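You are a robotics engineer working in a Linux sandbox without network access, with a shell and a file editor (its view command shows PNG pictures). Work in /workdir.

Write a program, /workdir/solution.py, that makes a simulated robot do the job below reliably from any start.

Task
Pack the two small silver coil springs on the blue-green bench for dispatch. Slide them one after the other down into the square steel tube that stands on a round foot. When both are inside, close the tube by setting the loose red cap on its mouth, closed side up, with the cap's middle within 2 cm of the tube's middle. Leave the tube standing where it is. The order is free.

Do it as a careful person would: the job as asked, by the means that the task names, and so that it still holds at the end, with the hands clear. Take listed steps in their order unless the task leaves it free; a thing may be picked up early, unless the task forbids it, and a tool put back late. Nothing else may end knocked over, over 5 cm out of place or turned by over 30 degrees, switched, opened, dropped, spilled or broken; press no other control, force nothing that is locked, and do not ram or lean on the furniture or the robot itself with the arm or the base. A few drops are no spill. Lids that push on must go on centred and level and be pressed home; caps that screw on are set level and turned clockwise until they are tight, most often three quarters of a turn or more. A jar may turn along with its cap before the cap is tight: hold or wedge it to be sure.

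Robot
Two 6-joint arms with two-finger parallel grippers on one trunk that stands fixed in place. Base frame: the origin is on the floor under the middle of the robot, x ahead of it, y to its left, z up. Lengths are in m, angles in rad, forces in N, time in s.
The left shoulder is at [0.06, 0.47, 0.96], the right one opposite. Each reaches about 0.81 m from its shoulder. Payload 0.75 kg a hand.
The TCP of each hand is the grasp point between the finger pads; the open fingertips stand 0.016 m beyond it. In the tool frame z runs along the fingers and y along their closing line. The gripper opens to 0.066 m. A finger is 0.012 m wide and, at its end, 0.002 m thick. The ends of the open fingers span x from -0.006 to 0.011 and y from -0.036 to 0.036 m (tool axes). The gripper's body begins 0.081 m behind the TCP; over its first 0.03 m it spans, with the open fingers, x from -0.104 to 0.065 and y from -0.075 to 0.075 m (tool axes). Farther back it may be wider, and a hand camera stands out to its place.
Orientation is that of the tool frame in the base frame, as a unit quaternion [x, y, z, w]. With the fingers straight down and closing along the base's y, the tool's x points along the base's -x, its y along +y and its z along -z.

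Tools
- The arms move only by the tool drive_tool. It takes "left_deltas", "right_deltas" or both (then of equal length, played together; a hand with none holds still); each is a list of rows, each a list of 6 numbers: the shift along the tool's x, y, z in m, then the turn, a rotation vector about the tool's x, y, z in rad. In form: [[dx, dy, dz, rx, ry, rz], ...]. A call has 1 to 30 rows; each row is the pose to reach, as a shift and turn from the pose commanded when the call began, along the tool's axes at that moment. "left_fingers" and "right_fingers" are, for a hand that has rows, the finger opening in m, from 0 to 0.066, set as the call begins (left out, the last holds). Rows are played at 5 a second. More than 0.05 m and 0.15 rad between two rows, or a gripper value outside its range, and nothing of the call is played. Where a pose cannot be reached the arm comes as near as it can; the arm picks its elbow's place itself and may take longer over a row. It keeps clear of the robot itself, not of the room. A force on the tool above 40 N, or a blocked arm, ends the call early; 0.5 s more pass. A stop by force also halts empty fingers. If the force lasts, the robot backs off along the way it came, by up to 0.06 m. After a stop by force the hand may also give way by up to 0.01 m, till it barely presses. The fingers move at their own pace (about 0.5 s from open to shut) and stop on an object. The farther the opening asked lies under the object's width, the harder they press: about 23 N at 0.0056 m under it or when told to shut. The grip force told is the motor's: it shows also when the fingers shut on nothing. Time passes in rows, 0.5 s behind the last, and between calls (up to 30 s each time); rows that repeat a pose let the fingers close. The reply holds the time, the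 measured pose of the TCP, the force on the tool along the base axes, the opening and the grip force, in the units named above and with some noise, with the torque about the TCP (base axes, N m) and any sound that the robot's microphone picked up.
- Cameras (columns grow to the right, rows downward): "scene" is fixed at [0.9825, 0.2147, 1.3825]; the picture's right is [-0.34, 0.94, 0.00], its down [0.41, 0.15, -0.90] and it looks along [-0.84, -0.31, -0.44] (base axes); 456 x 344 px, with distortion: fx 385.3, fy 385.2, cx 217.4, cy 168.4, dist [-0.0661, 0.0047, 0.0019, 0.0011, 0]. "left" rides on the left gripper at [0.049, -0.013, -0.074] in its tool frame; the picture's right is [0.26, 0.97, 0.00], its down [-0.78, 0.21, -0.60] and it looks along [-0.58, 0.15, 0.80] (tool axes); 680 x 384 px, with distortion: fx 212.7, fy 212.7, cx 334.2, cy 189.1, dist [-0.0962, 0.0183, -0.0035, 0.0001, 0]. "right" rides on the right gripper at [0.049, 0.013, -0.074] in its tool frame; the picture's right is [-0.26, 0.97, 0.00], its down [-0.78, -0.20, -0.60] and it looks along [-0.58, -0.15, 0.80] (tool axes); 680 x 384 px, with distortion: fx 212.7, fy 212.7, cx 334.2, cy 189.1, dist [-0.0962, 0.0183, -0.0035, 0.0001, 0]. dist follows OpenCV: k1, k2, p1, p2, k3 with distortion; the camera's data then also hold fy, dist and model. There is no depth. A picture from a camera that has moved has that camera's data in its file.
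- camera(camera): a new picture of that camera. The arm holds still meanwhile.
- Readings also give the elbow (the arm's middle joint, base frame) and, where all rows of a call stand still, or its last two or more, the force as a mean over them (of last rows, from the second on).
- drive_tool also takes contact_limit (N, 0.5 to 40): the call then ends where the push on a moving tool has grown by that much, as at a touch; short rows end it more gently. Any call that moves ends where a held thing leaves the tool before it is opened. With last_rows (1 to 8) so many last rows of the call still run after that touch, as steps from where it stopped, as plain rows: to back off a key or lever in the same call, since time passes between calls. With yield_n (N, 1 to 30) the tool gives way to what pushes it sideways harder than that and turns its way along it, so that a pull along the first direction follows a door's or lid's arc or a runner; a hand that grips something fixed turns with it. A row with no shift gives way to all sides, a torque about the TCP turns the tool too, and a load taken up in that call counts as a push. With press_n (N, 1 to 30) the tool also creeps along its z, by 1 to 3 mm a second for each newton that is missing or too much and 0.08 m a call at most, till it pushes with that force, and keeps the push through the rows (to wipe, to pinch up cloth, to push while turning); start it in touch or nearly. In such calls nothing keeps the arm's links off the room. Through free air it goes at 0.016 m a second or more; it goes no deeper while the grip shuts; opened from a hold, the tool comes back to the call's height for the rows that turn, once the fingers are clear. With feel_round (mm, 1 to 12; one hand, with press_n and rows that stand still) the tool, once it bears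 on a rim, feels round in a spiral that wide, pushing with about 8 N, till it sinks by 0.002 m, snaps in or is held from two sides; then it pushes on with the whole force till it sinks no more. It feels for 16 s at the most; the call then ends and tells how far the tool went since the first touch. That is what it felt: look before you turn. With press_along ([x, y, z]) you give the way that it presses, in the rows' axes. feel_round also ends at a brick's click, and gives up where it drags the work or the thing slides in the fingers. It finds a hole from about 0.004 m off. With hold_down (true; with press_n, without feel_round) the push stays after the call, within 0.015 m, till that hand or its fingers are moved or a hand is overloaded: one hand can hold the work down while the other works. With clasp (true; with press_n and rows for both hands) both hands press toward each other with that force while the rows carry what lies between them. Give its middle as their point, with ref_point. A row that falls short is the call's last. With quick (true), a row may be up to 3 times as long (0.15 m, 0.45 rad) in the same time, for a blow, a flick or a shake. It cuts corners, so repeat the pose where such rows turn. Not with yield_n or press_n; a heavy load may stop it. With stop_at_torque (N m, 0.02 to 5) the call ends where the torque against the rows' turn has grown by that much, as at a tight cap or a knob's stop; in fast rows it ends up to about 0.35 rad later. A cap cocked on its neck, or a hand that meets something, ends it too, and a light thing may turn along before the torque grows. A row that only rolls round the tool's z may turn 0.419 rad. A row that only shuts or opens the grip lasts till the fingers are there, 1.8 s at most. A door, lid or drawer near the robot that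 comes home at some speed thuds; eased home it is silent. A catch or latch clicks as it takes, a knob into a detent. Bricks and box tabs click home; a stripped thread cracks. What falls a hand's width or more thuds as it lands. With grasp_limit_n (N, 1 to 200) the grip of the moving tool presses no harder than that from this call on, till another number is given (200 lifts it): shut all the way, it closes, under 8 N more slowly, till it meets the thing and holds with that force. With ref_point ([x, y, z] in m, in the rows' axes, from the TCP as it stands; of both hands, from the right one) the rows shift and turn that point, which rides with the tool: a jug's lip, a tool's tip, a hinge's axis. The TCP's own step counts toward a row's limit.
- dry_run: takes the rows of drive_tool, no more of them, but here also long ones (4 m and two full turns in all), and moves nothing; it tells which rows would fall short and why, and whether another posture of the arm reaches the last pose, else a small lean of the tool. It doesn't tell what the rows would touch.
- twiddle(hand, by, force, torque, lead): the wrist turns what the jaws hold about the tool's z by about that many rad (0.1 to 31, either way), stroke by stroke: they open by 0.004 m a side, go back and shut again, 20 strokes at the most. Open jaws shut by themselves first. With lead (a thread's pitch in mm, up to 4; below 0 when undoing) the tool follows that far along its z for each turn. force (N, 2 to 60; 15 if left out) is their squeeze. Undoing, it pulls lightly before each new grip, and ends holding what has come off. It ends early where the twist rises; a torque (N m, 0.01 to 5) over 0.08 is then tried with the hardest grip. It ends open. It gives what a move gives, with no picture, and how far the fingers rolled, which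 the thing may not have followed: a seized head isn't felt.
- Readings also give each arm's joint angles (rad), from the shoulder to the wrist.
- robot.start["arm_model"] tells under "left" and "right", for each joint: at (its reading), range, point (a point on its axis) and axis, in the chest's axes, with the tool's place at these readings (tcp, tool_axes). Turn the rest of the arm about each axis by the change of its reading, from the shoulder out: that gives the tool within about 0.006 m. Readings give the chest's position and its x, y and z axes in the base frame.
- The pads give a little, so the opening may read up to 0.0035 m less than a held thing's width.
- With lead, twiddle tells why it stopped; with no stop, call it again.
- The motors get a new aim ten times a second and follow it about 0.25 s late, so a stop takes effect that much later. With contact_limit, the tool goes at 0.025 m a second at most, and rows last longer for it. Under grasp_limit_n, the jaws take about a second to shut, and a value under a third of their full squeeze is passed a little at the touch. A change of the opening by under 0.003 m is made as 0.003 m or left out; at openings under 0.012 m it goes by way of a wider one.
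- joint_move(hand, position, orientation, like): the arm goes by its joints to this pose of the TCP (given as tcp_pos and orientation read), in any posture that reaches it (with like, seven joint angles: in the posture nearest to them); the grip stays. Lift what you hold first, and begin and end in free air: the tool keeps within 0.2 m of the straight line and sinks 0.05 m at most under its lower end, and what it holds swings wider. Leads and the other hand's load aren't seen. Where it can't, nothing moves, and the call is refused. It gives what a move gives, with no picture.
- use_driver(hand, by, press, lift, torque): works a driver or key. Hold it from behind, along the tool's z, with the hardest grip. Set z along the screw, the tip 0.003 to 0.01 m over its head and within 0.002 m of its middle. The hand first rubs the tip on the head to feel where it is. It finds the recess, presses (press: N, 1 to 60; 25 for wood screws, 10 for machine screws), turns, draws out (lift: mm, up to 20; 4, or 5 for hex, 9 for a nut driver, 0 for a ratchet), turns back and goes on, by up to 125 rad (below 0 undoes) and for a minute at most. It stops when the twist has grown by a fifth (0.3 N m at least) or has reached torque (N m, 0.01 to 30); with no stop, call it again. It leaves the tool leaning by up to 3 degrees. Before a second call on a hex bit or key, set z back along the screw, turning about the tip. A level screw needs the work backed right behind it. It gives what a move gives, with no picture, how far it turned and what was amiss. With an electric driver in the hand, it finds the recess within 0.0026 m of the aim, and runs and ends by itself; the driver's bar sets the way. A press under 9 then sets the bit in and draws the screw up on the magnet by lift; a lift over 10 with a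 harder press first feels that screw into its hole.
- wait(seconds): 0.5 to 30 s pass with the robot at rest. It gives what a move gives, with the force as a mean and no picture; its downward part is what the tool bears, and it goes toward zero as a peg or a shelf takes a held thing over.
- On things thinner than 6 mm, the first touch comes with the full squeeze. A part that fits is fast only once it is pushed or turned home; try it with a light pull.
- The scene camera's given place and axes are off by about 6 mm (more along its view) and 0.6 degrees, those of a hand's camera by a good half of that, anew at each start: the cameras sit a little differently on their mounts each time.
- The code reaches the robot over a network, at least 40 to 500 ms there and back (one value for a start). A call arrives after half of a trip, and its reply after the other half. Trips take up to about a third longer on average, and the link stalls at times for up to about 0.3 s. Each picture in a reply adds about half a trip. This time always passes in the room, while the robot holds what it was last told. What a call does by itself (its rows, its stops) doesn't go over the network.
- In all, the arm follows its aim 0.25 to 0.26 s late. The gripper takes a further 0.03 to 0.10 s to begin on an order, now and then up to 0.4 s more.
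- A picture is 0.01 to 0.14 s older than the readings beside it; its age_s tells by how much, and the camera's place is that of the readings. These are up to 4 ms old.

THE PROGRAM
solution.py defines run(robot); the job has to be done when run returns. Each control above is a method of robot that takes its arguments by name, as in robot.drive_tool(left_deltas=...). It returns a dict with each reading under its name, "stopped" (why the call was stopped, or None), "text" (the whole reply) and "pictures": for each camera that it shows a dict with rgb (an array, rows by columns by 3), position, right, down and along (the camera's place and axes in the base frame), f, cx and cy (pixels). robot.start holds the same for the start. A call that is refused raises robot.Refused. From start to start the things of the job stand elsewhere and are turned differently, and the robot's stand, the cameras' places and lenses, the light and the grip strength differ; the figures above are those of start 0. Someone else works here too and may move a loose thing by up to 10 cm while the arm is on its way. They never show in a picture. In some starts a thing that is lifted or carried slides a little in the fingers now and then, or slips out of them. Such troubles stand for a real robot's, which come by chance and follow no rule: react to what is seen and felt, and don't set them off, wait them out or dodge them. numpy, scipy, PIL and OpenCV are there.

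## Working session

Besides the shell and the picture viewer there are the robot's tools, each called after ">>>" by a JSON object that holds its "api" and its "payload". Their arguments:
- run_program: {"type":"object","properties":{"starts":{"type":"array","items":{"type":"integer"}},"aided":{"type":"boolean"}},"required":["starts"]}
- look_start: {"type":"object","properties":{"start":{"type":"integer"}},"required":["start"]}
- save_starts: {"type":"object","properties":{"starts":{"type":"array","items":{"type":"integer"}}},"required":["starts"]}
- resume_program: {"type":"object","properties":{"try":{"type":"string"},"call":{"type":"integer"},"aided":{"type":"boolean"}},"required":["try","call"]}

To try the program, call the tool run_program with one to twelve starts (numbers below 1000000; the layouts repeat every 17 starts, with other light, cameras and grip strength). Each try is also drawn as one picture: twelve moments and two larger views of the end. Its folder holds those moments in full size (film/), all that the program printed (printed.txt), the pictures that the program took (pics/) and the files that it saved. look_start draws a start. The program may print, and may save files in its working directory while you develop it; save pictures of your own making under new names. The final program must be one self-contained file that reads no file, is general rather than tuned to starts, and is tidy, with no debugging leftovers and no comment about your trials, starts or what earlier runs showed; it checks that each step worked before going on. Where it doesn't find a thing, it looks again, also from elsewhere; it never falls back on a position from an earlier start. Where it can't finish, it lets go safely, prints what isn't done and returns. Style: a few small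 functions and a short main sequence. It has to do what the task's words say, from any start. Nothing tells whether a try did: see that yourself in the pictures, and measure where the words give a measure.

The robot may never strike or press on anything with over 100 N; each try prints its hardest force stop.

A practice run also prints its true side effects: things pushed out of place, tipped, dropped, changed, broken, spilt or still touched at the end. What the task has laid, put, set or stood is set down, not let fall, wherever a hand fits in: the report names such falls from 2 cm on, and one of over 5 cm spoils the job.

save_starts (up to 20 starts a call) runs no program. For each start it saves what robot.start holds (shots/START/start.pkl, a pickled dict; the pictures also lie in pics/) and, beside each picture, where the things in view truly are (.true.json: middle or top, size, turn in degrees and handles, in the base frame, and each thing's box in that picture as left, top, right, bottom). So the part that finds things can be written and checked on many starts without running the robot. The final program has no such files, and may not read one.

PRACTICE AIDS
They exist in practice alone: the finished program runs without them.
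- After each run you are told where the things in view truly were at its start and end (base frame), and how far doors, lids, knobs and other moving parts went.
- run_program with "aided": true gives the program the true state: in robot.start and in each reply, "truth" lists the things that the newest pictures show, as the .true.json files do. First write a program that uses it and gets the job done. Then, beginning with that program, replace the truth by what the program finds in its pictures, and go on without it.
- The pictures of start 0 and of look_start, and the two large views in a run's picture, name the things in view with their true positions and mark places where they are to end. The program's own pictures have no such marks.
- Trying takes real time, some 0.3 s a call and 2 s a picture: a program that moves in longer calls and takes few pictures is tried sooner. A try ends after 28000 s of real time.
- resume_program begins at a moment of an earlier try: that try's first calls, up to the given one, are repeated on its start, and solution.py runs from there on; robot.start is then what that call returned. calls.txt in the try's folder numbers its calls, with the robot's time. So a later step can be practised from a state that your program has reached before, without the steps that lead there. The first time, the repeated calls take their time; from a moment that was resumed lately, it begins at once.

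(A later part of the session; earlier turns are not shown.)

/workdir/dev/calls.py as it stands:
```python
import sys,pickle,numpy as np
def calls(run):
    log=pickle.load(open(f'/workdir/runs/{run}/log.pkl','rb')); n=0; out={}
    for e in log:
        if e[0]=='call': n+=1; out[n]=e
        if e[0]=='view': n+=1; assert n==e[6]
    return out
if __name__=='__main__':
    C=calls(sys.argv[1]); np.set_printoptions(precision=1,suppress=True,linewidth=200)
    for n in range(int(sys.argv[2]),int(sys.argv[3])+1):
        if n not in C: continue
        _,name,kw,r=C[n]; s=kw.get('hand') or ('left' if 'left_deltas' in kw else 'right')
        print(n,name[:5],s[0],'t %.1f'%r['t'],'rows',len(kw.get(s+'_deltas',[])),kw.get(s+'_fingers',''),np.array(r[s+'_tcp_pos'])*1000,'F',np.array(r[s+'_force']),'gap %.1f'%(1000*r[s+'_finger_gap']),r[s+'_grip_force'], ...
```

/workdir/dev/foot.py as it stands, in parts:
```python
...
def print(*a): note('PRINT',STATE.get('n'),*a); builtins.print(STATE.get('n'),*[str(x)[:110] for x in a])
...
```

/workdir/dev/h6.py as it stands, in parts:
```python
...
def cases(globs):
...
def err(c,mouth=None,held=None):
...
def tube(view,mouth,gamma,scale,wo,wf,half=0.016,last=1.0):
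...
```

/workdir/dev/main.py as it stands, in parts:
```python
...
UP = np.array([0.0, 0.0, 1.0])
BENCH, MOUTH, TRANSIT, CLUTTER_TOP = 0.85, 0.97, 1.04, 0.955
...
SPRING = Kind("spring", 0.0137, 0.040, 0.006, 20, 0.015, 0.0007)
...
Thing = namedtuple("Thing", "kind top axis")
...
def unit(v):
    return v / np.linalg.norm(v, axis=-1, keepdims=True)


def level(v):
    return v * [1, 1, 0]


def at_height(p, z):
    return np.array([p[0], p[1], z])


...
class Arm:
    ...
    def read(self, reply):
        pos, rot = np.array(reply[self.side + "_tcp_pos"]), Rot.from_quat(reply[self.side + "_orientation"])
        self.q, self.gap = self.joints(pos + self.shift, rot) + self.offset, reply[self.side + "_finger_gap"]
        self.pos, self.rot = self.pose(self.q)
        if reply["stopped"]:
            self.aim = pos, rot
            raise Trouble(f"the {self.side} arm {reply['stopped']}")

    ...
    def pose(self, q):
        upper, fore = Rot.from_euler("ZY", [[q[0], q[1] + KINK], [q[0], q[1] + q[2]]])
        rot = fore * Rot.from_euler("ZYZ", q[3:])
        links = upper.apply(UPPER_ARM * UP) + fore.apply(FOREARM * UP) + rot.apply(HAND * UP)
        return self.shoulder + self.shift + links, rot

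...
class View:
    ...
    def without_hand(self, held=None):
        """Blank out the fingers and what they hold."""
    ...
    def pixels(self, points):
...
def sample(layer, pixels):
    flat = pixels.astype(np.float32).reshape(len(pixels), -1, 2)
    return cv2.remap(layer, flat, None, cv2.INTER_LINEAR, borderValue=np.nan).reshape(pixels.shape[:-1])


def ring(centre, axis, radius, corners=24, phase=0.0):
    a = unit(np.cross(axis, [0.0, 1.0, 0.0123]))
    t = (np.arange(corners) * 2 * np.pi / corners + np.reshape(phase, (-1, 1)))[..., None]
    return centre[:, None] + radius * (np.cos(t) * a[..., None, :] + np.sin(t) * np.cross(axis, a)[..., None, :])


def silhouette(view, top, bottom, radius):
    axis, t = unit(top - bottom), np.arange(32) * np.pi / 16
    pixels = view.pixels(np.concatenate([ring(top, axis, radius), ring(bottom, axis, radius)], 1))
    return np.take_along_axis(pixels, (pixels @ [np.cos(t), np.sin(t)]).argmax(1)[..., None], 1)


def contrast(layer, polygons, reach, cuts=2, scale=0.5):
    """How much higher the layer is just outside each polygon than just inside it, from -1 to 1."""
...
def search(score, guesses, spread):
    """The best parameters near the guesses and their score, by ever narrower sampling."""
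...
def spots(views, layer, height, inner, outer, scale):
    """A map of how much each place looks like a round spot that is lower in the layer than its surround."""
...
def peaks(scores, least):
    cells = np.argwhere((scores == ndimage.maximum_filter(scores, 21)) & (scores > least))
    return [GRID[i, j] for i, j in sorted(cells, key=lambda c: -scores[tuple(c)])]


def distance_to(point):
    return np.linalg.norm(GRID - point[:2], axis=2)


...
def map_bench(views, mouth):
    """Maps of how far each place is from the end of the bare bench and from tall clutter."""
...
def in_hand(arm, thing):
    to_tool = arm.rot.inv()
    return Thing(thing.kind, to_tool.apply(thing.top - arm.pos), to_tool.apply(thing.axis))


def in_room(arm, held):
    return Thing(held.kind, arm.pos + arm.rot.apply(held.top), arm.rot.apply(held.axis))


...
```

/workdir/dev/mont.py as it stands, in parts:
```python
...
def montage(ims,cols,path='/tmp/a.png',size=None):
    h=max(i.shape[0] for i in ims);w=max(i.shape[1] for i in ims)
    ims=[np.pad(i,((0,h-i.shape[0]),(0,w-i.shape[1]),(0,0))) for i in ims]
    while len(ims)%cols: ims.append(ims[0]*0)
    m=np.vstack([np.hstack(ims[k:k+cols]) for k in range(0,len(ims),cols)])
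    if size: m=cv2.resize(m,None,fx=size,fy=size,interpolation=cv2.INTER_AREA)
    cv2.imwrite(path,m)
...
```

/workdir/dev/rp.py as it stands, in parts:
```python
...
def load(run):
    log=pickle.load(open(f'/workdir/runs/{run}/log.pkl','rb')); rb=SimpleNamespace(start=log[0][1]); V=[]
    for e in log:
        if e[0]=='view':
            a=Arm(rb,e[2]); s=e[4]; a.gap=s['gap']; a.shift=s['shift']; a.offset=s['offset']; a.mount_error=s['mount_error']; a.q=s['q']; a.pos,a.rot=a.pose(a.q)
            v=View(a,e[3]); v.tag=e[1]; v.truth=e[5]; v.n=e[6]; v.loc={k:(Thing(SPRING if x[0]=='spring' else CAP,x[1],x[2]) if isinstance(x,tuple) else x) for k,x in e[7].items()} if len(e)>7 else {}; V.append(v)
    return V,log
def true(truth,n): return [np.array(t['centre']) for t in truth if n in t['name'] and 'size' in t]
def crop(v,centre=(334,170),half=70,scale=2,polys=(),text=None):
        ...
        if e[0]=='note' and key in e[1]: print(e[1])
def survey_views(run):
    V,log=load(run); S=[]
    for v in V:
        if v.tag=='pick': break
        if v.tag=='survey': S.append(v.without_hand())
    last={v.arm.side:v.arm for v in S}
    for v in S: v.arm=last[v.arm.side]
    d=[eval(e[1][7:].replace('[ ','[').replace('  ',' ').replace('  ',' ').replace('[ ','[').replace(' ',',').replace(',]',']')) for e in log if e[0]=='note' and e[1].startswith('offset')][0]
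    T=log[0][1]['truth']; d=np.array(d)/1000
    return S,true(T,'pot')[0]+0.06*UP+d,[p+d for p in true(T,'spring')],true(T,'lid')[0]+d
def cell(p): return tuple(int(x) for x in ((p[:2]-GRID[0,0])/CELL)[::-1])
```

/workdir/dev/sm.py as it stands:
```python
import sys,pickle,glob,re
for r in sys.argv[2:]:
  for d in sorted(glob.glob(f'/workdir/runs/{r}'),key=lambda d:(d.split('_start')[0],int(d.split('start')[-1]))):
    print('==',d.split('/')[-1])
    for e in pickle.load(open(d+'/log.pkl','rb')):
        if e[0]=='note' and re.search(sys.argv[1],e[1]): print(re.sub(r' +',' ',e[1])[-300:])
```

View /tmp/a.png

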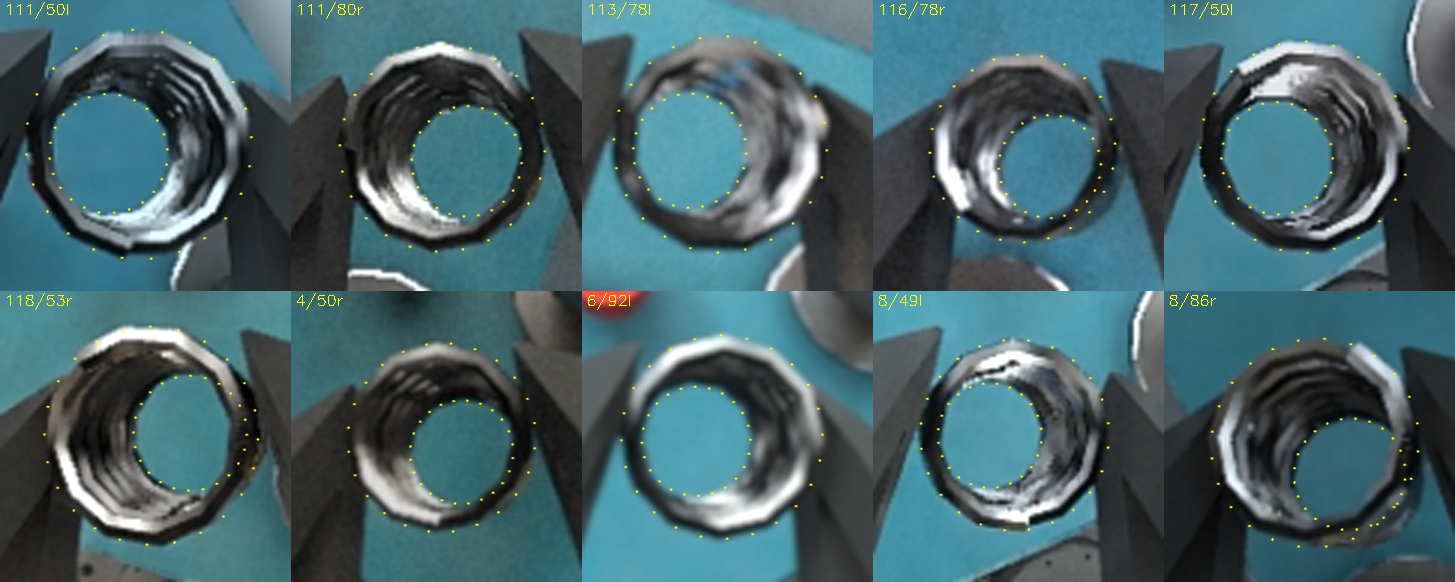

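```bash
cd /workdir/dev; cat > h8.py <<'E'
from rp import *
ims=[]
for r,ns in [('010_start113',(80,84,130,162)),('010_start8',(88,92)),('009_start1',(88,)),('010_start4',(125,))]:
    V,log=load(r)
    for v in V:
        if v.n in ns:
            sp=true(v.truth,'spring'); p=min(sp,key=lambda p:np.linalg.norm(level(p-v.arm.pos))) if sp else v.arm.pos
            print(r,v.n,v.tag,[(t['centre'],t.get('tilt'),t.get('yaw')) for t in v.truth if 'spring' in t['name'] and 'size' in t])
            ims.append(crop(v,v.pixels(p[None])[0] if v.tag=='pick' else (334,170),48 if v.tag=='pick' else 72,3 if v.tag=='pick' else 2,[],r[9:]+' '+str(v.n)))
montage(ims,4)
print([t for t in v.truth if 'spring' in t['name']][:2])
E
python3 h8.py; python3 sm.py 'TRUE|PRINT|plan' '010_start[48]'; python3 calls.py 010_start4 80 88;  python3 calls.py 010_start8 68 76
```

```text
010_start113 80 lower [([0.315, -0.012, 0.884], 0, -128.0), ([0.314, -0.006, 0.979], 37, -51.0)]
010_start113 84 measure_held [([0.315, -0.012, 0.884], 0, -128.0), ([0.425, -0.043, 1.024], 37, -52.0)]
010_start113 130 pick [([0.315, -0.012, 0.884], 0, -128.0), ([0.485, 0.005, 0.864], 90, 34.0)]
010_start113 162 pick [([0.315, -0.012, 0.884], 0, -128.0), ([0.485, 0.005, 0.864], 90, 34.0)]
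010_start8 88 lower [([0.375, -0.015, 0.887], 4, -175.0), ([0.377, -0.016, 0.982], 36, 33.0)]
010_start8 92 measure_held [([0.376, -0.017, 0.884], 0, -174.0), ([0.395, 0.031, 1.032], 34, 35.0)]
009_start1 88 measure_held [([0.427, 0.0, 0.884], 0, -147.0), ([0.431, 0.063, 1.029], 33, -150.0)]
010_start4 125 pick [([0.47, -0.107, 0.884], 0, -170.0), ([0.469, -0.103, 0.924], 0, 99.0)]
[{'name': 'medium coil spring', 'centre': [0.47, -0.107, 0.884], 'size': [0.028, 0.028, 0.04], 'yaw': -170.0, 'tilt': 0, 'foot_top_z': [0.864, 0.904]}, {'name': 'medium coil spring', 'centre': [0.469, -0.103, 0.924], 'size': [0.028, 0.028, 0.04], 'yaw': 99.0, 'tilt': 0, 'foot_top_z': [0.904, 0.944]}]
== 010_start4
plan spring right pitch 38 q5 -2.66 stretch 0.565 gap 26
 TRUE lower spring [ 0. 0. 21.] tilt 1
 TRUE lower spring [ 1. 0. -2.] tilt 2
 TRUE check_placed spring [ 1. -2. -86.] tilt 0
plan spring left pitch 50 q5 -2.54 stretch 0.581 gap 13
 TRUE lower spring [ 0. -1. 23.] tilt 2
 TRUE lower spring [-1. -2. -4.] tilt 1
 TRUE check_placed spring [ 0. -3. -86.] tilt 0
 TRUE check_placed spring [ -1. 1. -46.] tilt 0
PRINT 87 Looking again: the left arm stopped in row 3 (left hand): the force on the tool passed its limit at 40 N (the readings are from after the stop); the commanded pose is now the measured one
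PRINT 95 Looking again: the tube was not found
plan spring right pitch 35 q5 -1.81 stretch 0.537 gap 13
PRINT 125 Looking again: the spring is not where it was expected
PRINT 134 Looking again: the tube was not found
PRINT 135 Not done: spring, cap
== 010_start8
plan spring left pitch 35 q5 1.56 stretch 0.496 gap 21
 TRUE lower spring [ 0. 2. 28.] tilt 2
 TRUE lower spring [-1. 0. 1.] tilt 1
 TRUE check_placed spring [ 1. 2. -86.] tilt 0
plan spring right pitch 44 q5 2.60 stretch 0.576 gap 29
PRINT 73 Trying again: the right arm stopped in row 3 (right hand): the force on the tool passed its limit at 40 N (the readings are from after the stop); the commanded pose is now the measured one
PRINT 75 Trying again: the right arm stopped in row 3 (right hand): the force on the tool passed its limit at 40 N (the readings are from after the stop); the commanded pose is now the measured one
 TRUE lower spring [ 0. 2. 24.] tilt 4
 TRUE lower spring [ 2. -1. 9.] tilt 36
PRINT 88 Trying again: the spring has met the rim
PRINT 92 Trying again: the spring is not where it was expected
PRINT 94 Trying again: the spring is not where it was expected
PRINT 96 Trying again: the spring is not where it was expected
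PRINT 98 Looking again: the spring is not where it was expected
PRINT 131 Looking again: there is no room to take the spring
PRINT 157 Looking again: there is no room to take the spring
PRINT 183 Looking again: there is no room to take the spring
PRINT 183 Not done: spring, cap
80 drive l t 120.7 rows 7  [ 464.1 -107.2  980.5] F [-1.5  1.4 -2.5] gap 26.8 20.9  []
82 drive l t 122.3 rows 2 0.0434 [ 464.8 -107.4  981. ] F [ 13.8 -17.3   3.7] gap 43.7 0.0  []
83 drive l t 124.2 rows 6  [ 464.2 -107.8 1020.7] F [-0.5 -1.9  0.1] gap 43.7 0.0  []
84 drive l t 125.5 rows 2 0.066 [ 465.5 -107.3 1019.6] F [ 14.9 -17.6   6.1] gap 65.7 0.1  []
86 drive l t 127.8 rows 5  [ 465.6 -107.1 1048.6] F [-4.8  4.9 -3. ] gap 65.7 0.1  []
87 drive l t 128.9 rows 4  [ 456.8  -96.5 1052.2] F [-21.4  25.9 -12. ] gap 65.7 0.0 stopped in row 3 (left hand): the force  []
88 drive l t 130.4 rows 4  [ 442.   -78.5 1079.4] F [ 3.9 -4.1 -0.6] gap 65.7 0.0  []
68 drive r t 90.5 rows 3  [634.8 -43.7 873.4] F [-4.8 -3.6  0.1] gap 66.0 0.0  []
69 drive r t 91.7 rows 3  [634.9 -43.6 873.5] F [-7.  -4.8 -0.3] gap 66.0 0.0  []
70 drive r t 92.8 rows 3  [633.9 -42.7 871.9] F [ 4.2  2.5 -0.6] gap 66.0 0.0  []
71 drive r t 95.2 rows 2 0.0 [634.1 -42.9 872.1] F [-3.1 -1.7  0.1] gap 26.8 17.6  []
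72 drive r t 96.8 rows 5  [633.9 -43.3 891.1] F [24.9 16.9 -0.9] gap 26.8 18.3  []
73 drive r t 97.8 rows 9  [627.3 -47.2 899.5] F [-21.9 -13.1   0.6] gap 26.8 18.3 stopped in row 3 (right hand): the force []
74 drive r t 99.6 rows 6  [630.4 -47.2 937.2] F [10.6  5.7 -1. ] gap 26.8 17.7  []
75 drive r t 100.6 rows 7  [623.  -51.7 952.4] F [-27.6 -16.9  -5.3] gap 26.8 18.3 stopped in row 3 (right hand): the force []
76 drive r t 102.2 rows 5  [623.6 -52.  974.2] F [ 3.9  2.3 -4.9] gap 26.8 18.6  []
```

View /tmp/a.png

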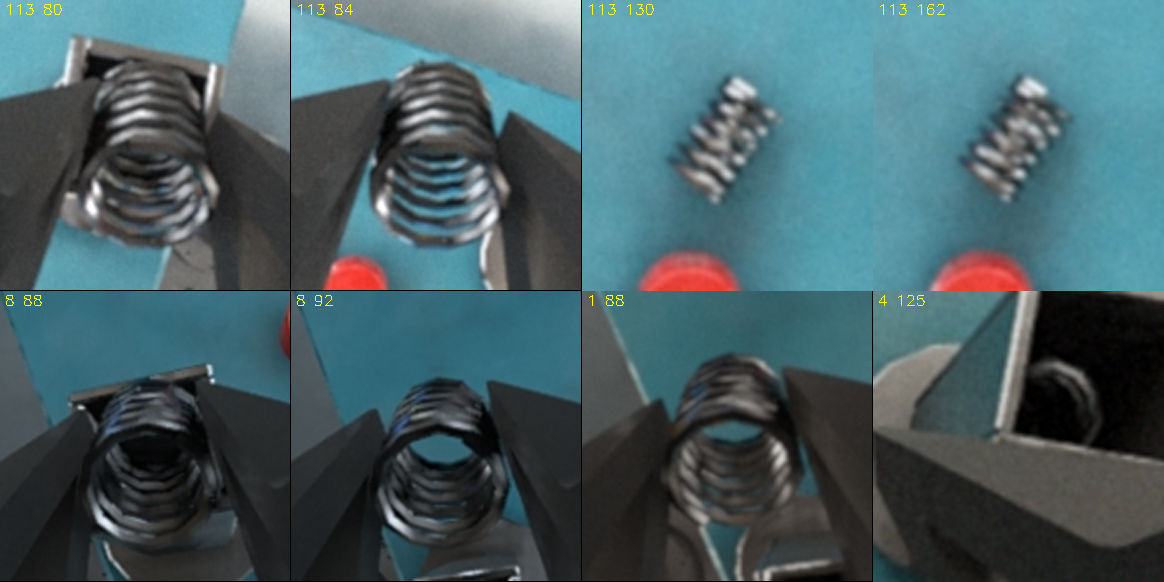

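```bash
cd /workdir/dev; cat > h9.py <<'E'
from rp import *
import os
for d in sorted(sum([glob.glob('/workdir/runs/'+g) for g in sys.argv[1:]],[])):
    r=os.path.basename(d); V,log=load(r); s=r[9:]+':'; ref=None
    for i,v in enumerate(V):
        if not v.truth: continue
        P=true(v.truth,'spring')+true(v.truth,'lid')
        if not P: continue
        pos=v.picture['position']
        p=min(P,key=lambda p:np.linalg.norm(p-v.arm.pos)); rel=v.arm.rot.inv().apply(p-pos)
        if v.tag=='pick': ref=None; continue
        if v.arm.gap<0.042 and np.linalg.norm(p-v.arm.pos)<0.05:
            if ref is None: ref=rel; s+=' |'
            s+=' %.0f'%(1000*v.arm.rot.apply(rel-ref)[2])
    print(s)
E
python3 h9.py '009_*' '010_*'; python3 - <<'E'
import sys; sys.path.insert(0,'/workdir/dev')
from calls import *
for r,a,b in [('010_start111',66,82),('010_start8',36,52),('010_start4',36,50)]:
    C=calls(r); print(r)
    for n in range(a,b):
        if n in C:
            _,name,kw,rep=C[n]; s=kw.get('hand') or ('left' if 'left_deltas' in kw else 'right'); print(n,'z %.3f'%rep[s+'_tcp_pos'][2],'gap %.1f'%(rep[s+'_finger_gap']*1000),rep[s+'_grip_force'],end='; ')
    print()
print(rep['text'])
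E
```

```text
0: | 0 -0 0 0 0 | 0 3 3 3 3 | 0 0 1 0 -0
1: | 0 3 2 2 2 | 0 1 0 -0 3 2 2 2 2 2 1 | 0 -2 -2 -2 -2 | 0 1 1 1 1
2: | 0 0 1 1 0 | 0 -0 -0 1 0 | 0 -0 0 0 0
4: | 0 -1 -0 0 1
5: | 0 0 0 0 1 0 1 0 1 1 | 0 -3 -2 -2 -2 | 0 0 -0 -0 -0
7: | 0 -0 -0 -0 -1 | 0 -0 -0 -0 -0 -1 -1 -1 -0 0 0 -0 0 0 1 | 0 1 1 1 1
111: | 0 -2 -1 -2 -2 | 0 -4 -5 -4 -4 | 0 -1 -3 -3 -3
112: | 0 -1 -1 -1 -2 | 0 -1 -1 -1 -1 | 0 -2 -2 -2 -2
113: | 0 0 0 0 1 | 0 1 1 0 2 2 2 1 2 1 2
114: | 0 -1 -0 -0 -1 -1
115: | 0 -0 0 0 -0 | 0 -1 -0 0 -0 | 0 2 1 0 1
116: | 0 1 0 0 1 | 0 0 1 -0 -0 | 0 1 1 1 1
117: | 0 -0 -0 -0 -1 | 0 -1 0 1 0 | 0 -0 -0 0 0
118: | 0 -1 -0 0 0 | 0 -0 -0 -0 -0 | 0 1 0 0 1
3: | 0 -0 -1 -1 -1 | 0 -1 -1 -1 -1 | 0 3 3 2 2
4: | 0 -3 -3 -3 -3 | 0 -1 -0 -0 0
6: | 0 -2 -0 -1 -1 | 0 -1 -0 -0 -0 1 -0 0 0 0 1 0 0 1 0 1 -0 1 1 1 | 0 -1 -1 -0 -0
8: | 0 -1 -0 -1 0 | 0 -2 -1 -1 0 2 1 1 1
010_start111
67 z 0.880 gap 66.0 0.1; 69 z 0.880 gap 26.7 18.6; 70 z 0.901 gap 26.7 18.3; 71 z 1.029 gap 26.7 18.6; 72 z 1.035 gap 26.7 18.3; 74 z 1.030 gap 26.7 19.0; 76 z 1.010 gap 26.7 18.0; 78 z 1.006 gap 26.7 18.6; 79 z 1.007 gap 26.7 18.4; 81 z 0.985 gap 26.7 18.6; 
010_start8
36 z 0.885 gap 66.0 0.0; 38 z 0.885 gap 26.8 18.9; 39 z 0.908 gap 26.8 17.8; 40 z 1.036 gap 26.8 17.7; 41 z 1.045 gap 26.8 18.3; 43 z 1.035 gap 26.8 17.8; 45 z 1.021 gap 26.8 18.3; 47 z 1.019 gap 26.8 17.7; 48 z 1.019 gap 26.8 18.1; 50 z 0.992 gap 26.8 18.2; 
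010_start4
36 z 0.881 gap 65.9 0.0; 38 z 0.881 gap 26.8 20.5; 39 z 0.901 gap 26.8 20.6; 40 z 1.034 gap 26.8 21.5; 41 z 1.040 gap 26.8 21.5; 43 z 1.031 gap 26.8 21.1; 45 z 1.016 gap 26.8 21.5; 47 z 1.013 gap 26.8 20.8; 48 z 1.010 gap 26.8 21.4; 49 z 1.010 gap 26.8 20.9; 
t: 75.2
left_tcp_pos: [0.2594, 0.334, 1.1645]
left_orientation: [0.949, -0.081, 0.304, 0.011]
left_force: [1.7, -2.3, 1.3]
left_wrist_torque: [-0.01, 0.01, -0.03]
left_finger_gap: 0.0659
left_grip_force: 0.0
left_joint angles: [0.965, -0.66, 0.0, 1.913, -0.452, 1.457, -2.396]
left_elbow: [-0.0182, 0.5818, 1.2337]
right_tcp_pos: [0.4673, -0.106, 1.0097]
right_orientation: [0.928, 0.166, 0.332, -0.042]
right_force: [-2.6, -2.8, -2.7]
right_wrist_torque: [0.18, -0.25, 0.13]
right_finger_gap: 0.0268
right_grip_force: 20.9
right_joint angles: [0.85, 0.288, 0.0, 1.506, -0.475, 0.799, -2.41]
right_elbow: [0.154, -0.3629, 1.2311]
right joints allow a turn about the tool's z of: [5.411, -0.524]
chest position: [-0.0, 0.0001, 0.96]
chest axes: [[1.0, 0.0, 0.0], [0.0, 1.0, 0.0], [0.0, 0.0, 1.0]]
```

```bash
cd /workdir/dev; cat > h10.py <<'E'
from rp import *
import os
ims=[]
for d in sorted(sum([glob.glob('/workdir/runs/'+g) for g in sys.argv[1:]],[])):
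    r=os.path.basename(d); V,log=load(r); k=0
    for i,v in enumerate(V):
        if v.tag=='check_placed' and k<2:
            k+=1; m=v.loc['mouth']; ims.append(crop(v,v.pixels(m[None])[0],40,2,text=f'{r[9:]} #{k}'))
montage(ims,8)
E
python3 h10.py '010_*'
```

```text
(no output)
```

View /tmp/a.png

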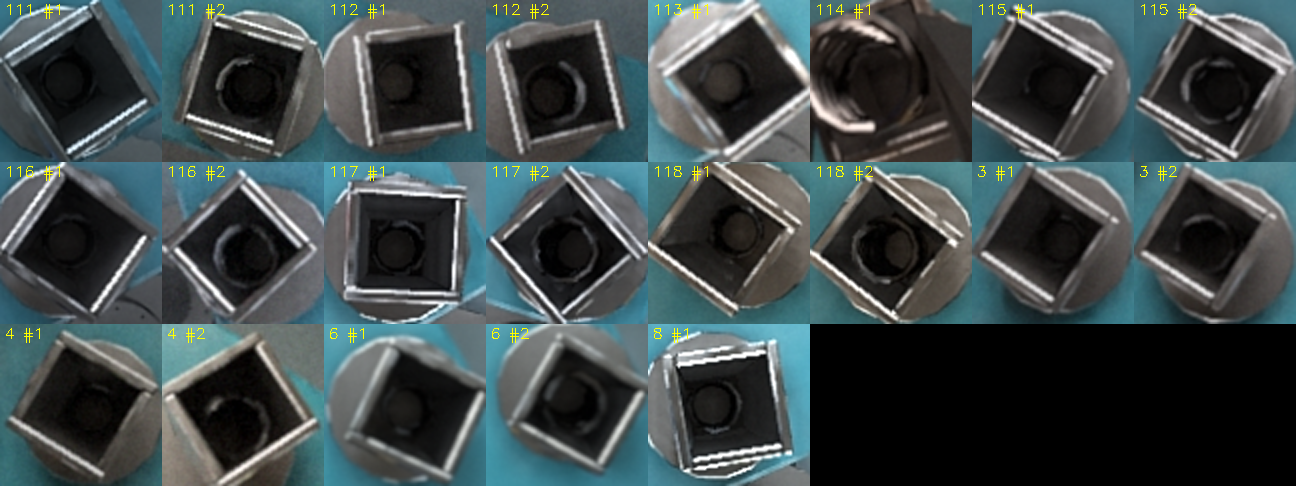

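```bash
cd /workdir/dev; cp main.py main_v2.py; cat > h11.py <<'E'
from h6 import *
def eye(view):
    a=view.arm; pos,rot=a.pose(view.read_joints+a.offset); return pos+rot.apply(a.mount+a.mount_error)
P=dict(R=0.0137,Ri=0.0103,half=0.018,wh=0.7,scale=0.5)
def parts(view,centre,axis):
    top,bot=centre+P['half']*axis,centre-P['half']*axis; e=view.eye
    k=(((e-bot)*axis).sum(1)/((e-top)*axis).sum(1))[:,None].clip(0.5,2)
    mid=e+(top-e)*k; pts=ring(bot,axis,P['Ri'])-mid[:,None]
    pts=mid[:,None]+pts*np.minimum(1,P['Ri']*k/np.linalg.norm(pts,axis=2))[...,None]
    op=np.clip((1+k[:,0]-np.linalg.norm(mid-bot,axis=1)/P['Ri'])/1.2,0,1)
    return silhouette(view,top,bot,P['R']),view.pixels(pts),op
def sc(view,centre,axis,reach):
    hull,hole,op=parts(view,centre,axis)
    return contrast(view.teal,hull,reach,3,P['scale'])-P['wh']*op*contrast(view.teal,hole,reach,1,P['scale'])
def meas(view,guesses,doubt,ld,n=2):
    view.eye=eye(view); spread=np.array([doubt,doubt,min(doubt,0.007),ld,ld]); F=[]
    for centre,axis in guesses:
        across=ring(np.zeros((1,3)),axis,1,4)[0,:2]
        x,fit=search(lambda x,reach: sc(view,centre+x[:,:3],unit(axis+x[:,3:]@across),reach)-0.005*np.square(x/spread)[:,2:].sum(1),[np.zeros(5)]*n,spread)
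        F.append((fit,centre+x[:3],unit(axis+x[3:]@across)))
    return F
if __name__=='__main__':
    C=list(cases(['010_*'])); np.set_printoptions(precision=2)
    for c in C: c.s2.without_hand(c.held); c.m=tube(c.s2,c.mouth,1,0.4,0.6,0.4)
    for upd in [{},dict(R=0.014,Ri=0.0106),dict(R=0.0137,Ri=0.0106),dict(Ri=0.0103,scale=1.0),dict(scale=0.5,wh=1.2)]:
        P.update(upd); E=[]; fits=[]; ims=[]
        for c in C:
            v=c.mh; h=in_room(v.arm,v.loc['held']); f,ce,ax=meas(v,[(h.top-0.02*h.axis,h.axis)],0.004,0.08)[0]
            E.append(err(c,c.m,in_hand(v.arm,Thing(SPRING,ce+0.02*ax,ax)))); fits.append(f)
            if not upd and c.name in('111/80r','4/50r','111/50l','8/86r','116/78r','117/50l','8/49l','113/78l','4/79l','6/92l'):
                hull,hole,op=parts(v,ce[None],ax[None]); ims.append(crop(v,v.pixels(ce[None])[0],48,3,[hull,hole],c.name+' %.2f'%f))
        if ims: montage(ims,5)
        E=np.array(E); print(P,E.mean(0),E.std(0),np.round(E[:,2]).astype(int),'fit %.2f %.2f'%(min(fits),np.mean(fits)),flush=True)
E
time python3 h11.py
```

```text
{'R': 0.0137, 'Ri': 0.0103, 'half': 0.018, 'wh': 0.7, 'scale': 0.5} [-0.17  0.08 -2.32] [0.73 0.56 1.54] [-1 -7 -1 -2 -1 -4 -1 -3 -3 -1 -4 -2 -1  0 -2 -1 -1 -6 -3 -2 -2 -3 -2 -2 -2 -4] fit 1.05 1.14
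{'R': 0.014, 'Ri': 0.0106, 'half': 0.018, 'wh': 0.7, 'scale': 0.5} [-0.33  0.08 -0.39] [0.75 0.69 1.53] [ 1 -5  1  0  1 -2  0 -1 -1  1 -2  0  0  2  0  1  1 -4 -1  0  0 -1  0  0  0 -2] fit 1.07 1.16
{'R': 0.0137, 'Ri': 0.0106, 'half': 0.018, 'wh': 0.7, 'scale': 0.5} [-0.19  0.08 -1.97] [0.74 0.56 1.53] [-1 -6  0 -1 -1 -4 -1 -3 -2 -1 -4 -1 -1  0 -1 -1 -1 -5 -2 -2 -1 -3 -2 -1 -1 -3] fit 1.08 1.17
{'R': 0.0137, 'Ri': 0.0103, 'half': 0.018, 'wh': 0.7, 'scale': 1.0} [-0.17  0.09 -2.35] [0.72 0.55 1.54] [-1 -7 -1 -2 -1 -4 -2 -3 -3 -1 -5 -2 -1  0 -2 -1 -2 -6 -3 -2 -2 -3 -2 -2 -2 -3] fit 0.65 0.74
{'R': 0.0137, 'Ri': 0.0103, 'half': 0.018, 'wh': 1.2, 'scale': 0.5} [-0.14  0.07 -2.67] [0.72 0.54 1.49] [-2 -7 -1 -2 -1 -4 -2 -3 -3 -2 -5 -2 -2 -1 -2 -1 -2 -6 -3 -3 -2 -3 -2 -2 -2 -4] fit 1.45 1.56
real	0m36.586s
user	0m34.795s
sys	0m1.465s
```

View /tmp/a.png

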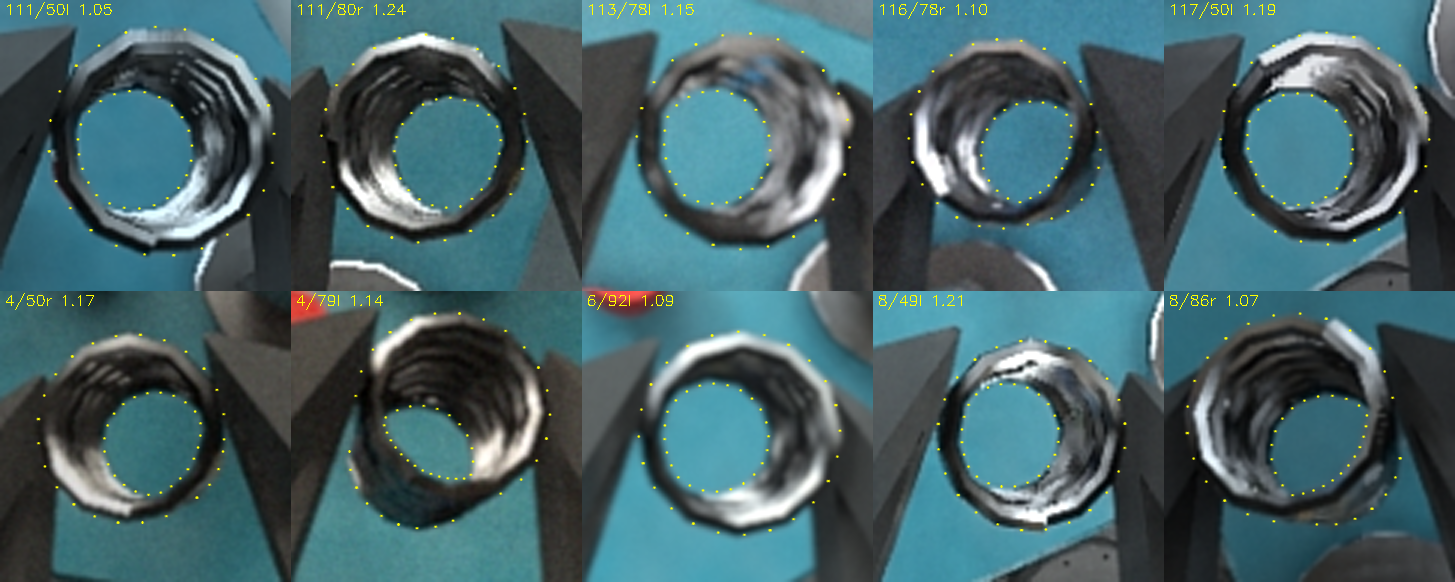

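```bash
cd /workdir/dev; cat > h12.py <<'E'
from h11 import *
P.update(R=0.0139,Ri=0.0106); np.set_printoptions(precision=1)
out=[]
for d in sorted(glob.glob('/workdir/runs/010_*')):
    r=os.path.basename(d); V,log=load(r); s=r[9:]+': '
    for i,v in enumerate(V):
        if v.tag=='pick' and V[i-1].tag!='pick' and v.loc['thing'].kind is SPRING:
            p=v.loc['thing'].top
            if i+1<len(V) and V[i+1].arm.side==v.arm.side: v.arm.mount_error=V[i+1].arm.mount_error
            up=meas(v,[(at_height(p,0.87),UP)],0.012,0.03,4)[0]
            ly=max(meas(v,[(at_height(p,0.864),np.array([np.cos(t),np.sin(t),0])) for t in np.arange(6)*np.pi/6],0.012,0.08,2),key=lambda f:f[0])
            s+='| %d up %.2f (z%.0f) lying %.2f (z%.0f) '%(v.n,up[0],up[1][2]*1000,ly[0],ly[1][2]*1000)+('%s'%(ly[2]*10) if ly[0]>up[0] else '')
        if v.tag=='measure_held' and (r,v.n) in (('010_start113',84),('010_start8',92),('010_start8',79),('010_start6',88)):
            h=v.loc['held']; G=[]
            for t in (-0.7,-0.35,0,0.35,0.7):
                R=Rot.from_rotvec([0,t,0]); g=in_room(v.arm,Thing(SPRING,R.apply(h.top),R.apply(h.axis))); G.append((g.top-0.02*g.axis,g.axis))
            F=meas(v,G,0.004,0.1); s+='\n   pivot %d '%v.n+' '.join('%.2f/%.0f'%(f[0],np.degrees(np.arccos(f[2][2]))) for f in F)
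    print(s,flush=True)
E
cat > h13.py <<'E'
from h6 import *
def ncc(a,b,held):
    h=in_room(a.arm,held); px=a.pixels(np.concatenate([ring((h.top-d*h.axis)[None],h.axis,r,72) for d,r in((0.003,0.013),(0.003,0.012),(0.003,0.011),(0.003,0.010))],1))
    g=lambda v:sample(cv2.GaussianBlur(v.picture['rgb'].astype(np.float32).sum(2),(0,0),0.8),px).ravel()
    return np.corrcoef(g(a),g(b))[0,1]
for d in sorted(glob.glob('/workdir/runs/010_*')):
    r=os.path.basename(d); V,log=load(r); s=r[9:]+': '
    for i,v in enumerate(V):
        if v.tag=='lower' and v.loc['held'].kind is SPRING and V[i-1].tag!='lower':
            h=v.loc['held']; t=max([t['tilt'] for t in V[i+1].truth if 'spring' in t['name'] and 'tilt' in t]+[0])
            s+='| %d mh %.2f s2 %.2f sink %.2f tilt %d '%(v.n,ncc(V[i-3],v,h),ncc(V[i-1],v,h),ncc(v,V[i+1],h),t)
    print(s)
E
python3 h13.py & python3 h12.py > /tmp/h12.txt; wait; cat /tmp/h12.txt
```

```text
111: | 50 mh 0.92 s2 0.97 sink 0.97 tilt 1 | 80 mh 0.65 s2 0.95 sink 0.96 tilt 3 
112: | 50 mh 0.89 s2 0.96 sink 0.96 tilt 1 | 81 mh 0.92 s2 0.96 sink 0.99 tilt 1 
113: | 48 mh 0.92 s2 0.94 sink 0.96 tilt 2 | 78 mh 0.85 s2 0.96 sink 0.05 tilt 37 
114: | 52 mh 0.89 s2 0.96 sink 0.92 tilt 2 
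115: | 53 mh 0.93 s2 0.98 sink 0.91 tilt 2 | 87 mh 0.91 s2 0.98 sink 0.89 tilt 4 
116: | 48 mh 0.93 s2 0.97 sink 0.96 tilt 2 | 78 mh 0.86 s2 0.94 sink 0.96 tilt 2 
117: | 50 mh 0.88 s2 0.95 sink 0.96 tilt 1 | 80 mh 0.91 s2 0.95 sink 0.94 tilt 1 
118: | 53 mh 0.97 s2 0.98 sink 0.95 tilt 3 | 82 mh 0.93 s2 0.96 sink 0.96 tilt 3 
3: | 51 mh 0.97 s2 0.99 sink 0.98 tilt 4 | 84 mh 0.92 s2 0.97 sink 0.98 tilt 3 
4: | 50 mh 0.88 s2 0.97 sink 0.95 tilt 2 | 79 mh 0.92 s2 0.99 sink 0.98 tilt 1 
6: | 52 mh 0.89 s2 0.98 sink 0.95 tilt 2 | 81 mh 0.92 s2 0.98 sink 0.95 tilt 2 | 92 mh 0.92 s2 0.98 sink 0.78 tilt 5 | 104 mh 0.89 s2 0.98 sink 0.92 tilt 4 | 117 mh 0.80 s2 0.98 sink 0.98 tilt 1 
8: | 49 mh 0.81 s2 0.94 sink 0.92 tilt 1 | 86 mh 0.94 s2 0.98 sink -0.16 tilt 36 
111: | 31 up 0.85 (z862) lying 0.43 (z859) | 62 up 0.94 (z864) lying 0.50 (z862) 
112: | 31 up 1.00 (z870) lying 0.41 (z867) | 61 up 0.95 (z866) lying 0.48 (z859) 
113: | 31 up 0.93 (z865) lying 0.45 (z861) | 59 up 0.90 (z869) lying 0.44 (z864) 
   pivot 84 0.40/36 0.45/14 0.50/4 0.48/34 0.52/39| 130 up 0.27 (z859) lying 0.44 (z868) [-4.3  8.9  1.4]| 162 up 0.25 (z866) lying 0.42 (z867) [-4.8  8.6  1.4]| 194 up 0.23 (z867) lying 0.45 (z862) [-4.8  8.5 -2.3]
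114: | 31 up 1.03 (z876) lying 0.53 (z863) 
115: | 31 up 1.03 (z866) lying 0.46 (z863) | 64 up 0.80 (z861) lying 0.47 (z859) 
116: | 31 up 1.01 (z866) lying 0.46 (z863) | 60 up 0.98 (z874) lying 0.48 (z869) 
117: | 31 up 1.11 (z868) lying 0.49 (z864) | 62 up 1.00 (z867) lying 0.47 (z863) 
118: | 31 up 1.12 (z862) lying 0.52 (z859) | 64 up 1.07 (z868) lying 0.51 (z864) 
3: | 31 up 1.06 (z872) lying 0.46 (z867) | 62 up 0.83 (z862) lying 0.51 (z859) 
4: | 31 up 0.93 (z870) lying 0.51 (z865) | 62 up 0.83 (z867) lying 0.49 (z860) | 125 up 0.36 (z876) lying 0.45 (z876) [ 0.5  9.9 -1.1]
6: | 31 up 0.85 (z869) lying 0.42 (z864) | 63 up 0.83 (z868) lying 0.40 (z865) 
8: | 31 up 1.09 (z869) lying 0.47 (z863) | 61 up 0.86 (z871) lying 0.55 (z857) 
   pivot 79 0.31/32 1.01/1 1.08/1 1.01/1 0.73/2
   pivot 92 0.31/42 0.30/30 0.44/5 0.73/31 0.73/31
```

```bash
cd /workdir/dev; cat > h14.py <<'E'
from h11 import *
P.update(R=0.0139,Ri=0.0106); np.set_printoptions(precision=1)
def rs(v,f): return '/'.join('%.2f'%sc(v,f[1][None],f[2][None],k)[0] for k in (1.5,3,5))
ims=[]
for r,ns in [('010_start113',(59,84,86,130,162)),('010_start4',(62,125)),('010_start8',(61,92)),('010_start115',(64,))]:
    V,log=load(r)
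    for i,v in enumerate(V):
        if v.n not in ns: continue
        if v.tag=='pick':
            p=v.loc['thing'].top
            if i+1<len(V) and V[i+1].arm.side==v.arm.side: v.arm.mount_error=V[i+1].arm.mount_error
            F=[meas(v,[(at_height(p,0.87),UP)],0.012,0.03,4)[0],max(meas(v,[(at_height(p,0.864),np.array([np.cos(t),np.sin(t),0])) for t in np.arange(6)*np.pi/6],0.012,0.08,2),key=lambda f:f[0])]
        else:
            h=v.loc['held']; G=[]
            for t in (-0.35,0,0.35,0.7):
                R=Rot.from_rotvec([0,t,0]); g=in_room(v.arm,Thing(SPRING,R.apply(h.top),R.apply(h.axis))); G.append((g.top-0.02*g.axis,g.axis))
            F=meas(v,G,0.003,0.06)
        print(r[9:],v.n,' '.join('%s(%.0f)'%(rs(v,f),np.degrees(np.arccos(f[2][2]))) for f in F))
        if v.n in(84,130,125,92):
          for f in F[-2:]:
            hull,hole,op=parts(v,f[1][None],f[2][None]); ims.append(crop(v,v.pixels(f[1][None])[0],60,2,[hull,hole]))
montage(ims,4)
E
python3 h14.py
```

```text
113 59 0.90/0.99/0.73(1) 0.45/0.56/0.60(87)
113 84 0.46/0.62/0.64(14) 0.50/0.61/0.46(4) 0.49/0.55/0.51(32) 0.53/0.59/0.55(38)
113 86 0.44/0.59/0.61(14) 0.49/0.59/0.46(4) 0.51/0.57/0.53(33) 0.53/0.60/0.54(38)
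113 130 0.28/0.31/0.27(1) 0.46/0.64/0.77(82)
113 162 0.26/0.28/0.23(0) 0.44/0.63/0.76(82)
4 62 0.84/0.97/0.90(1) 0.50/0.63/0.69(91)
4 125 0.39/0.47/0.45(4) 0.48/0.56/0.66(96)
8 61 0.86/0.98/0.90(1) 0.57/0.75/0.80(82)
8 92 0.30/0.38/0.36(25) 0.45/0.55/0.58(5) 0.75/0.85/0.79(30) 0.74/0.84/0.78(31)
115 64 0.81/0.90/0.67(2) 0.47/0.62/0.68(90)
```

View /tmp/a.png

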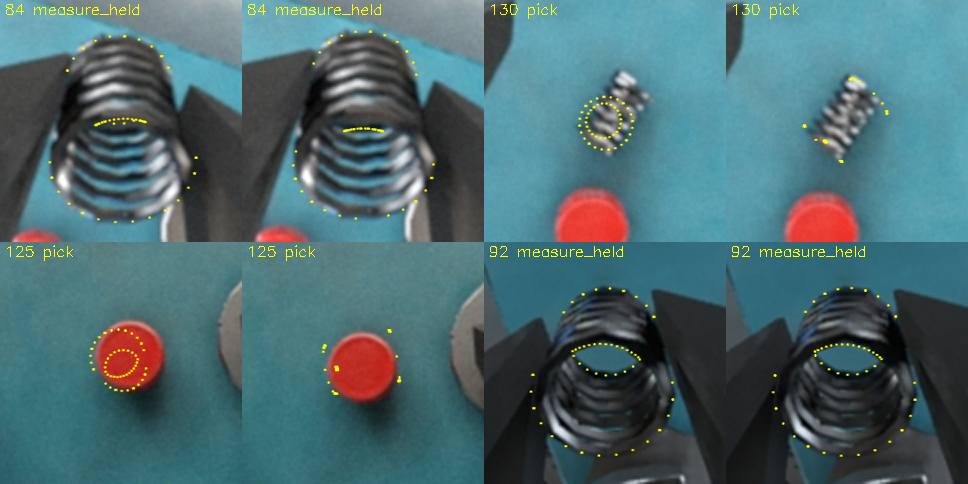

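```bash
cd /workdir/dev; cat > h15.py <<'E'
from h6 import *
np.set_printoptions(precision=2)
def ridge(v,m,depth):
    L=np.log(cv2.GaussianBlur(v.picture['rgb'].astype(np.float32),(0,0),0.6).mean(2)+10)
    c=np.array([m+[x,y,-depth] for x in np.arange(-3,4)/1000 for y in np.arange(-3,4)/1000])
    a,b,d=(sample(L,v.pixels(ring(c,UP,r,36))) for r in (0.009,0.0122,0.0154))
    return np.clip(b-np.maximum(a,d),-0.05,0.4).mean(1).max()
for d in sorted(glob.glob('/workdir/runs/010_*')+glob.glob('/workdir/runs/009_*')):
    r=os.path.basename(d); V,log=load(r); s=r+': '
    for i,v in enumerate(V):
        if v.tag=='check_placed' and true(v.truth,'pot'):
            tm=true(v.truth,'pot')[0]+0.06*UP
            if any(np.linalg.norm(p-tm)<0.03 for p in true(v.truth,'lid')): continue
            n=sum(np.linalg.norm(level(p-tm))<0.01 for p in true(v.truth,'spring'))
            m=v.loc.get('mouth',at_height(v.arm.pos,0.97)); m=tube(v,m,1,0.4,0.6,0.4)
            g=v.picture['rgb'].astype(np.float32).mean(2); ins=np.array([sample(g,v.pixels(ring(m[None],UP,k/1000,48))) for k in range(2,14)])
            s+='| n=%d %.3f %.3f %.3f  p93 %.2f '%(n,ridge(v,m,0.068),ridge(v,m,0.028),ridge(v,m,-0.02),np.percentile(ins,93)/np.median(g[v.teal>0.6]))
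    print(s)
E
python3 h15.py
```

```text
009_start0: | n=1 0.021 -0.018 0.029  p93 0.28 | n=2 0.055 0.122 0.078  p93 0.34 
009_start1: | n=1 0.028 -0.016 0.089  p93 0.30 | n=2 0.083 0.236 0.051  p93 0.65 
009_start2: | n=1 0.108 0.018 0.140  p93 0.23 | n=2 0.122 0.243 0.129  p93 0.38 
009_start4: | n=1 0.138 0.048 0.072  p93 0.22 
009_start5: | n=1 0.050 0.020 0.067  p93 0.29 | n=2 0.082 0.181 0.077  p93 0.29 
009_start7: | n=1 0.021 -0.009 0.048  p93 0.21 | n=2 0.025 0.291 0.104  p93 0.38 
010_start111: | n=1 -0.002 -0.030 0.044  p93 0.22 | n=2 0.133 0.150 0.106  p93 0.42 
010_start112: | n=1 -0.013 -0.026 0.128  p93 0.29 | n=2 0.090 0.161 0.092  p93 0.59 
010_start113: | n=1 0.023 -0.006 0.100  p93 0.30 
010_start114: | n=1 0.016 0.100 0.024  p93 0.83 
010_start115: | n=1 -0.011 -0.027 0.076  p93 0.32 | n=2 0.084 0.270 0.126  p93 0.59 
010_start116: | n=1 0.054 0.027 0.134  p93 0.21 | n=2 0.097 0.243 0.145  p93 0.47 
010_start117: | n=1 0.068 0.021 0.060  p93 0.23 | n=2 0.143 0.218 0.170  p93 0.30 
010_start118: | n=1 -0.023 -0.026 0.083  p93 0.33 | n=2 0.023 0.190 0.119  p93 0.39 
010_start3: | n=1 -0.019 -0.008 0.076  p93 0.27 | n=2 0.039 0.159 0.099  p93 0.35 
010_start4: | n=1 0.014 -0.007 0.069  p93 0.21 | n=2 0.049 0.203 0.086  p93 0.26 
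010_start6: | n=1 0.011 -0.008 0.098  p93 0.18 | n=2 0.104 0.259 0.165  p93 0.26 
010_start8: | n=1 0.150 0.016 0.047  p93 0.21 
```

```bash
cd /workdir/dev; python3 - <<'E'
import re
s=open('rp.py').read()
a=s.index('def survey_views'); b=s.index('def cell')
s=s[:a]+'''def surveys(run):
    """(views, scene entry) for each whole survey"""
    V,log=load(run)
    for e in log:
        if e[0]=='scene':
            S=[v.without_hand() for v in V if v.tag=='survey' and v.n<=e[1]][-8:]
            last={v.arm.side:v.arm for v in S}
            for v in S: v.arm=last[v.arm.side]
            yield S,e
'''+s[b:]
open('rp.py','w').write(s)
E
cat > h16.py <<'E'
from rp import *
import os
for d in sorted(glob.glob('/workdir/runs/010_*')+glob.glob('/workdir/runs/009_*')):
    r=os.path.basename(d)
    for S,e in surveys(r):
        mouth=e[2]; T=sum([v.truth or [] for v in S],[]); sp=true(T,'spring'); cap=true(T,'lid')[0]; off=mouth-true(T,'pot')[0]
        bare,clutter=map_bench(S,mouth)
        red=spots(S,lambda v:-v.red,BENCH+0.015,0.008,0.034,0.5)*(clutter>0)
        small=spots(S,lambda v:v.teal+np.minimum(2*v.red,0.8),BENCH+0.02,0.008,0.029,0.4)*((clutter>0.005)&(distance_to(mouth)>0.05))
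        def tag(p):
            d=min(np.linalg.norm(p-(q+off)[:2]) for q in sp); c=np.linalg.norm(p-(cap+off)[:2])
            return 'S%.0f'%(d*1000) if d<0.025 else 'C%.0f'%(c*1000) if c<0.035 else 'x'
        print(r,e[1],' '.join('%.2f%s'%(small[cell(p+1e-5)[::-1]],tag(p)) for p in peaks(small,0.3)[:5]),'| red',' '.join('%.2f%s'%(red[cell(p+1e-5)[::-1]],tag(p)) for p in peaks(red,0.3)[:3]),flush=True)
E
python3 h16.py
```

```text
009_start0 28 0.96S4 0.86S3 0.57x 0.55x 0.50x | red 0.98C3
009_start1 28 0.96S2 0.93S3 0.56x 0.56x 0.55x | red 0.99C4 0.39x
009_start1 131 0.90S7 0.57x 0.54x 0.54x 0.53x | red 0.99C2 0.46x
009_start2 28 0.94S4 0.92S4 0.59x 0.56x 0.56x | red 0.99C1 0.31x
009_start4 28 0.95S2 0.85S5 0.75x 0.65C27 0.58x | red 1.00C7 0.39x 0.31x
009_start4 93 0.87S8 0.67C33 0.57x 0.56x 0.56x | red 1.00C5 0.45x
009_start5 28 0.95S2 0.80S7 0.60x 0.56x 0.53x | red 0.99C1 0.32x
009_start7 28 0.90S5 0.84S10 0.73C32 0.60x 0.52x | red 1.00C5 0.31x
010_start111 28 0.94S4 0.76S11 0.57x 0.54x 0.54x | red 0.99C4
010_start112 28 0.95S3 0.91S5 0.57x 0.56x 0.54x | red 0.99C2 0.32x
010_start113 28 0.95S4 0.93S4 0.58x 0.57x 0.55x | red 1.00C5 0.31x
010_start113 127 0.89S5 0.60x 0.58x 0.55x 0.51x | red 0.99C2 0.33x 0.31x
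010_start113 159 0.91S3 0.59x 0.56x 0.56x 0.56x | red 0.99C3 0.43x 0.33x
010_start113 191 0.90S3 0.55x 0.55x 0.50x 0.49x | red 0.99C2 0.36x 0.32x
010_start114 28 0.96S9 0.88S6 0.54x 0.54x 0.52x | red 0.99C10 0.48x
010_start115 28 0.91S5 0.90S4 0.60x 0.57x 0.56x | red 0.99C6 0.33x
010_start116 28 0.94S3 0.84S4 0.57x 0.54x 0.54x | red 1.00C1
010_start117 28 0.95S2 0.84S2 0.59x 0.55x 0.55x | red 1.00C0
010_start118 28 0.95S1 0.87S16 0.53x 0.52x 0.52x | red 0.99C2 0.48x 0.32x
010_start3 28 0.95S5 0.81S4 0.74C31 0.59x 0.55x | red 1.00C3 0.35x
010_start4 28 0.95S2 0.85S2 0.73C33 0.70x 0.59x | red 1.00C3 0.43x 0.31x
010_start4 122 0.71C33 0.60x 0.57x 0.56x 0.56x | red 1.00C2 0.50x
010_start6 28 0.91S2 0.90S5 0.61C32 0.61x 0.54x | red 1.00C2
010_start8 28 0.95S4 0.77S15 0.57x 0.57x 0.52x | red 1.00C2 0.32x
010_start8 131 0.82S13 0.55x 0.55x 0.52x 0.51x | red 0.99C2
010_start8 157 0.85S5 0.55x 0.53x 0.50x 0.48x | red 0.99C2
010_start8 183 0.85S9 0.57x 0.57x 0.56x 0.52x | red 1.00C2 0.31x
```

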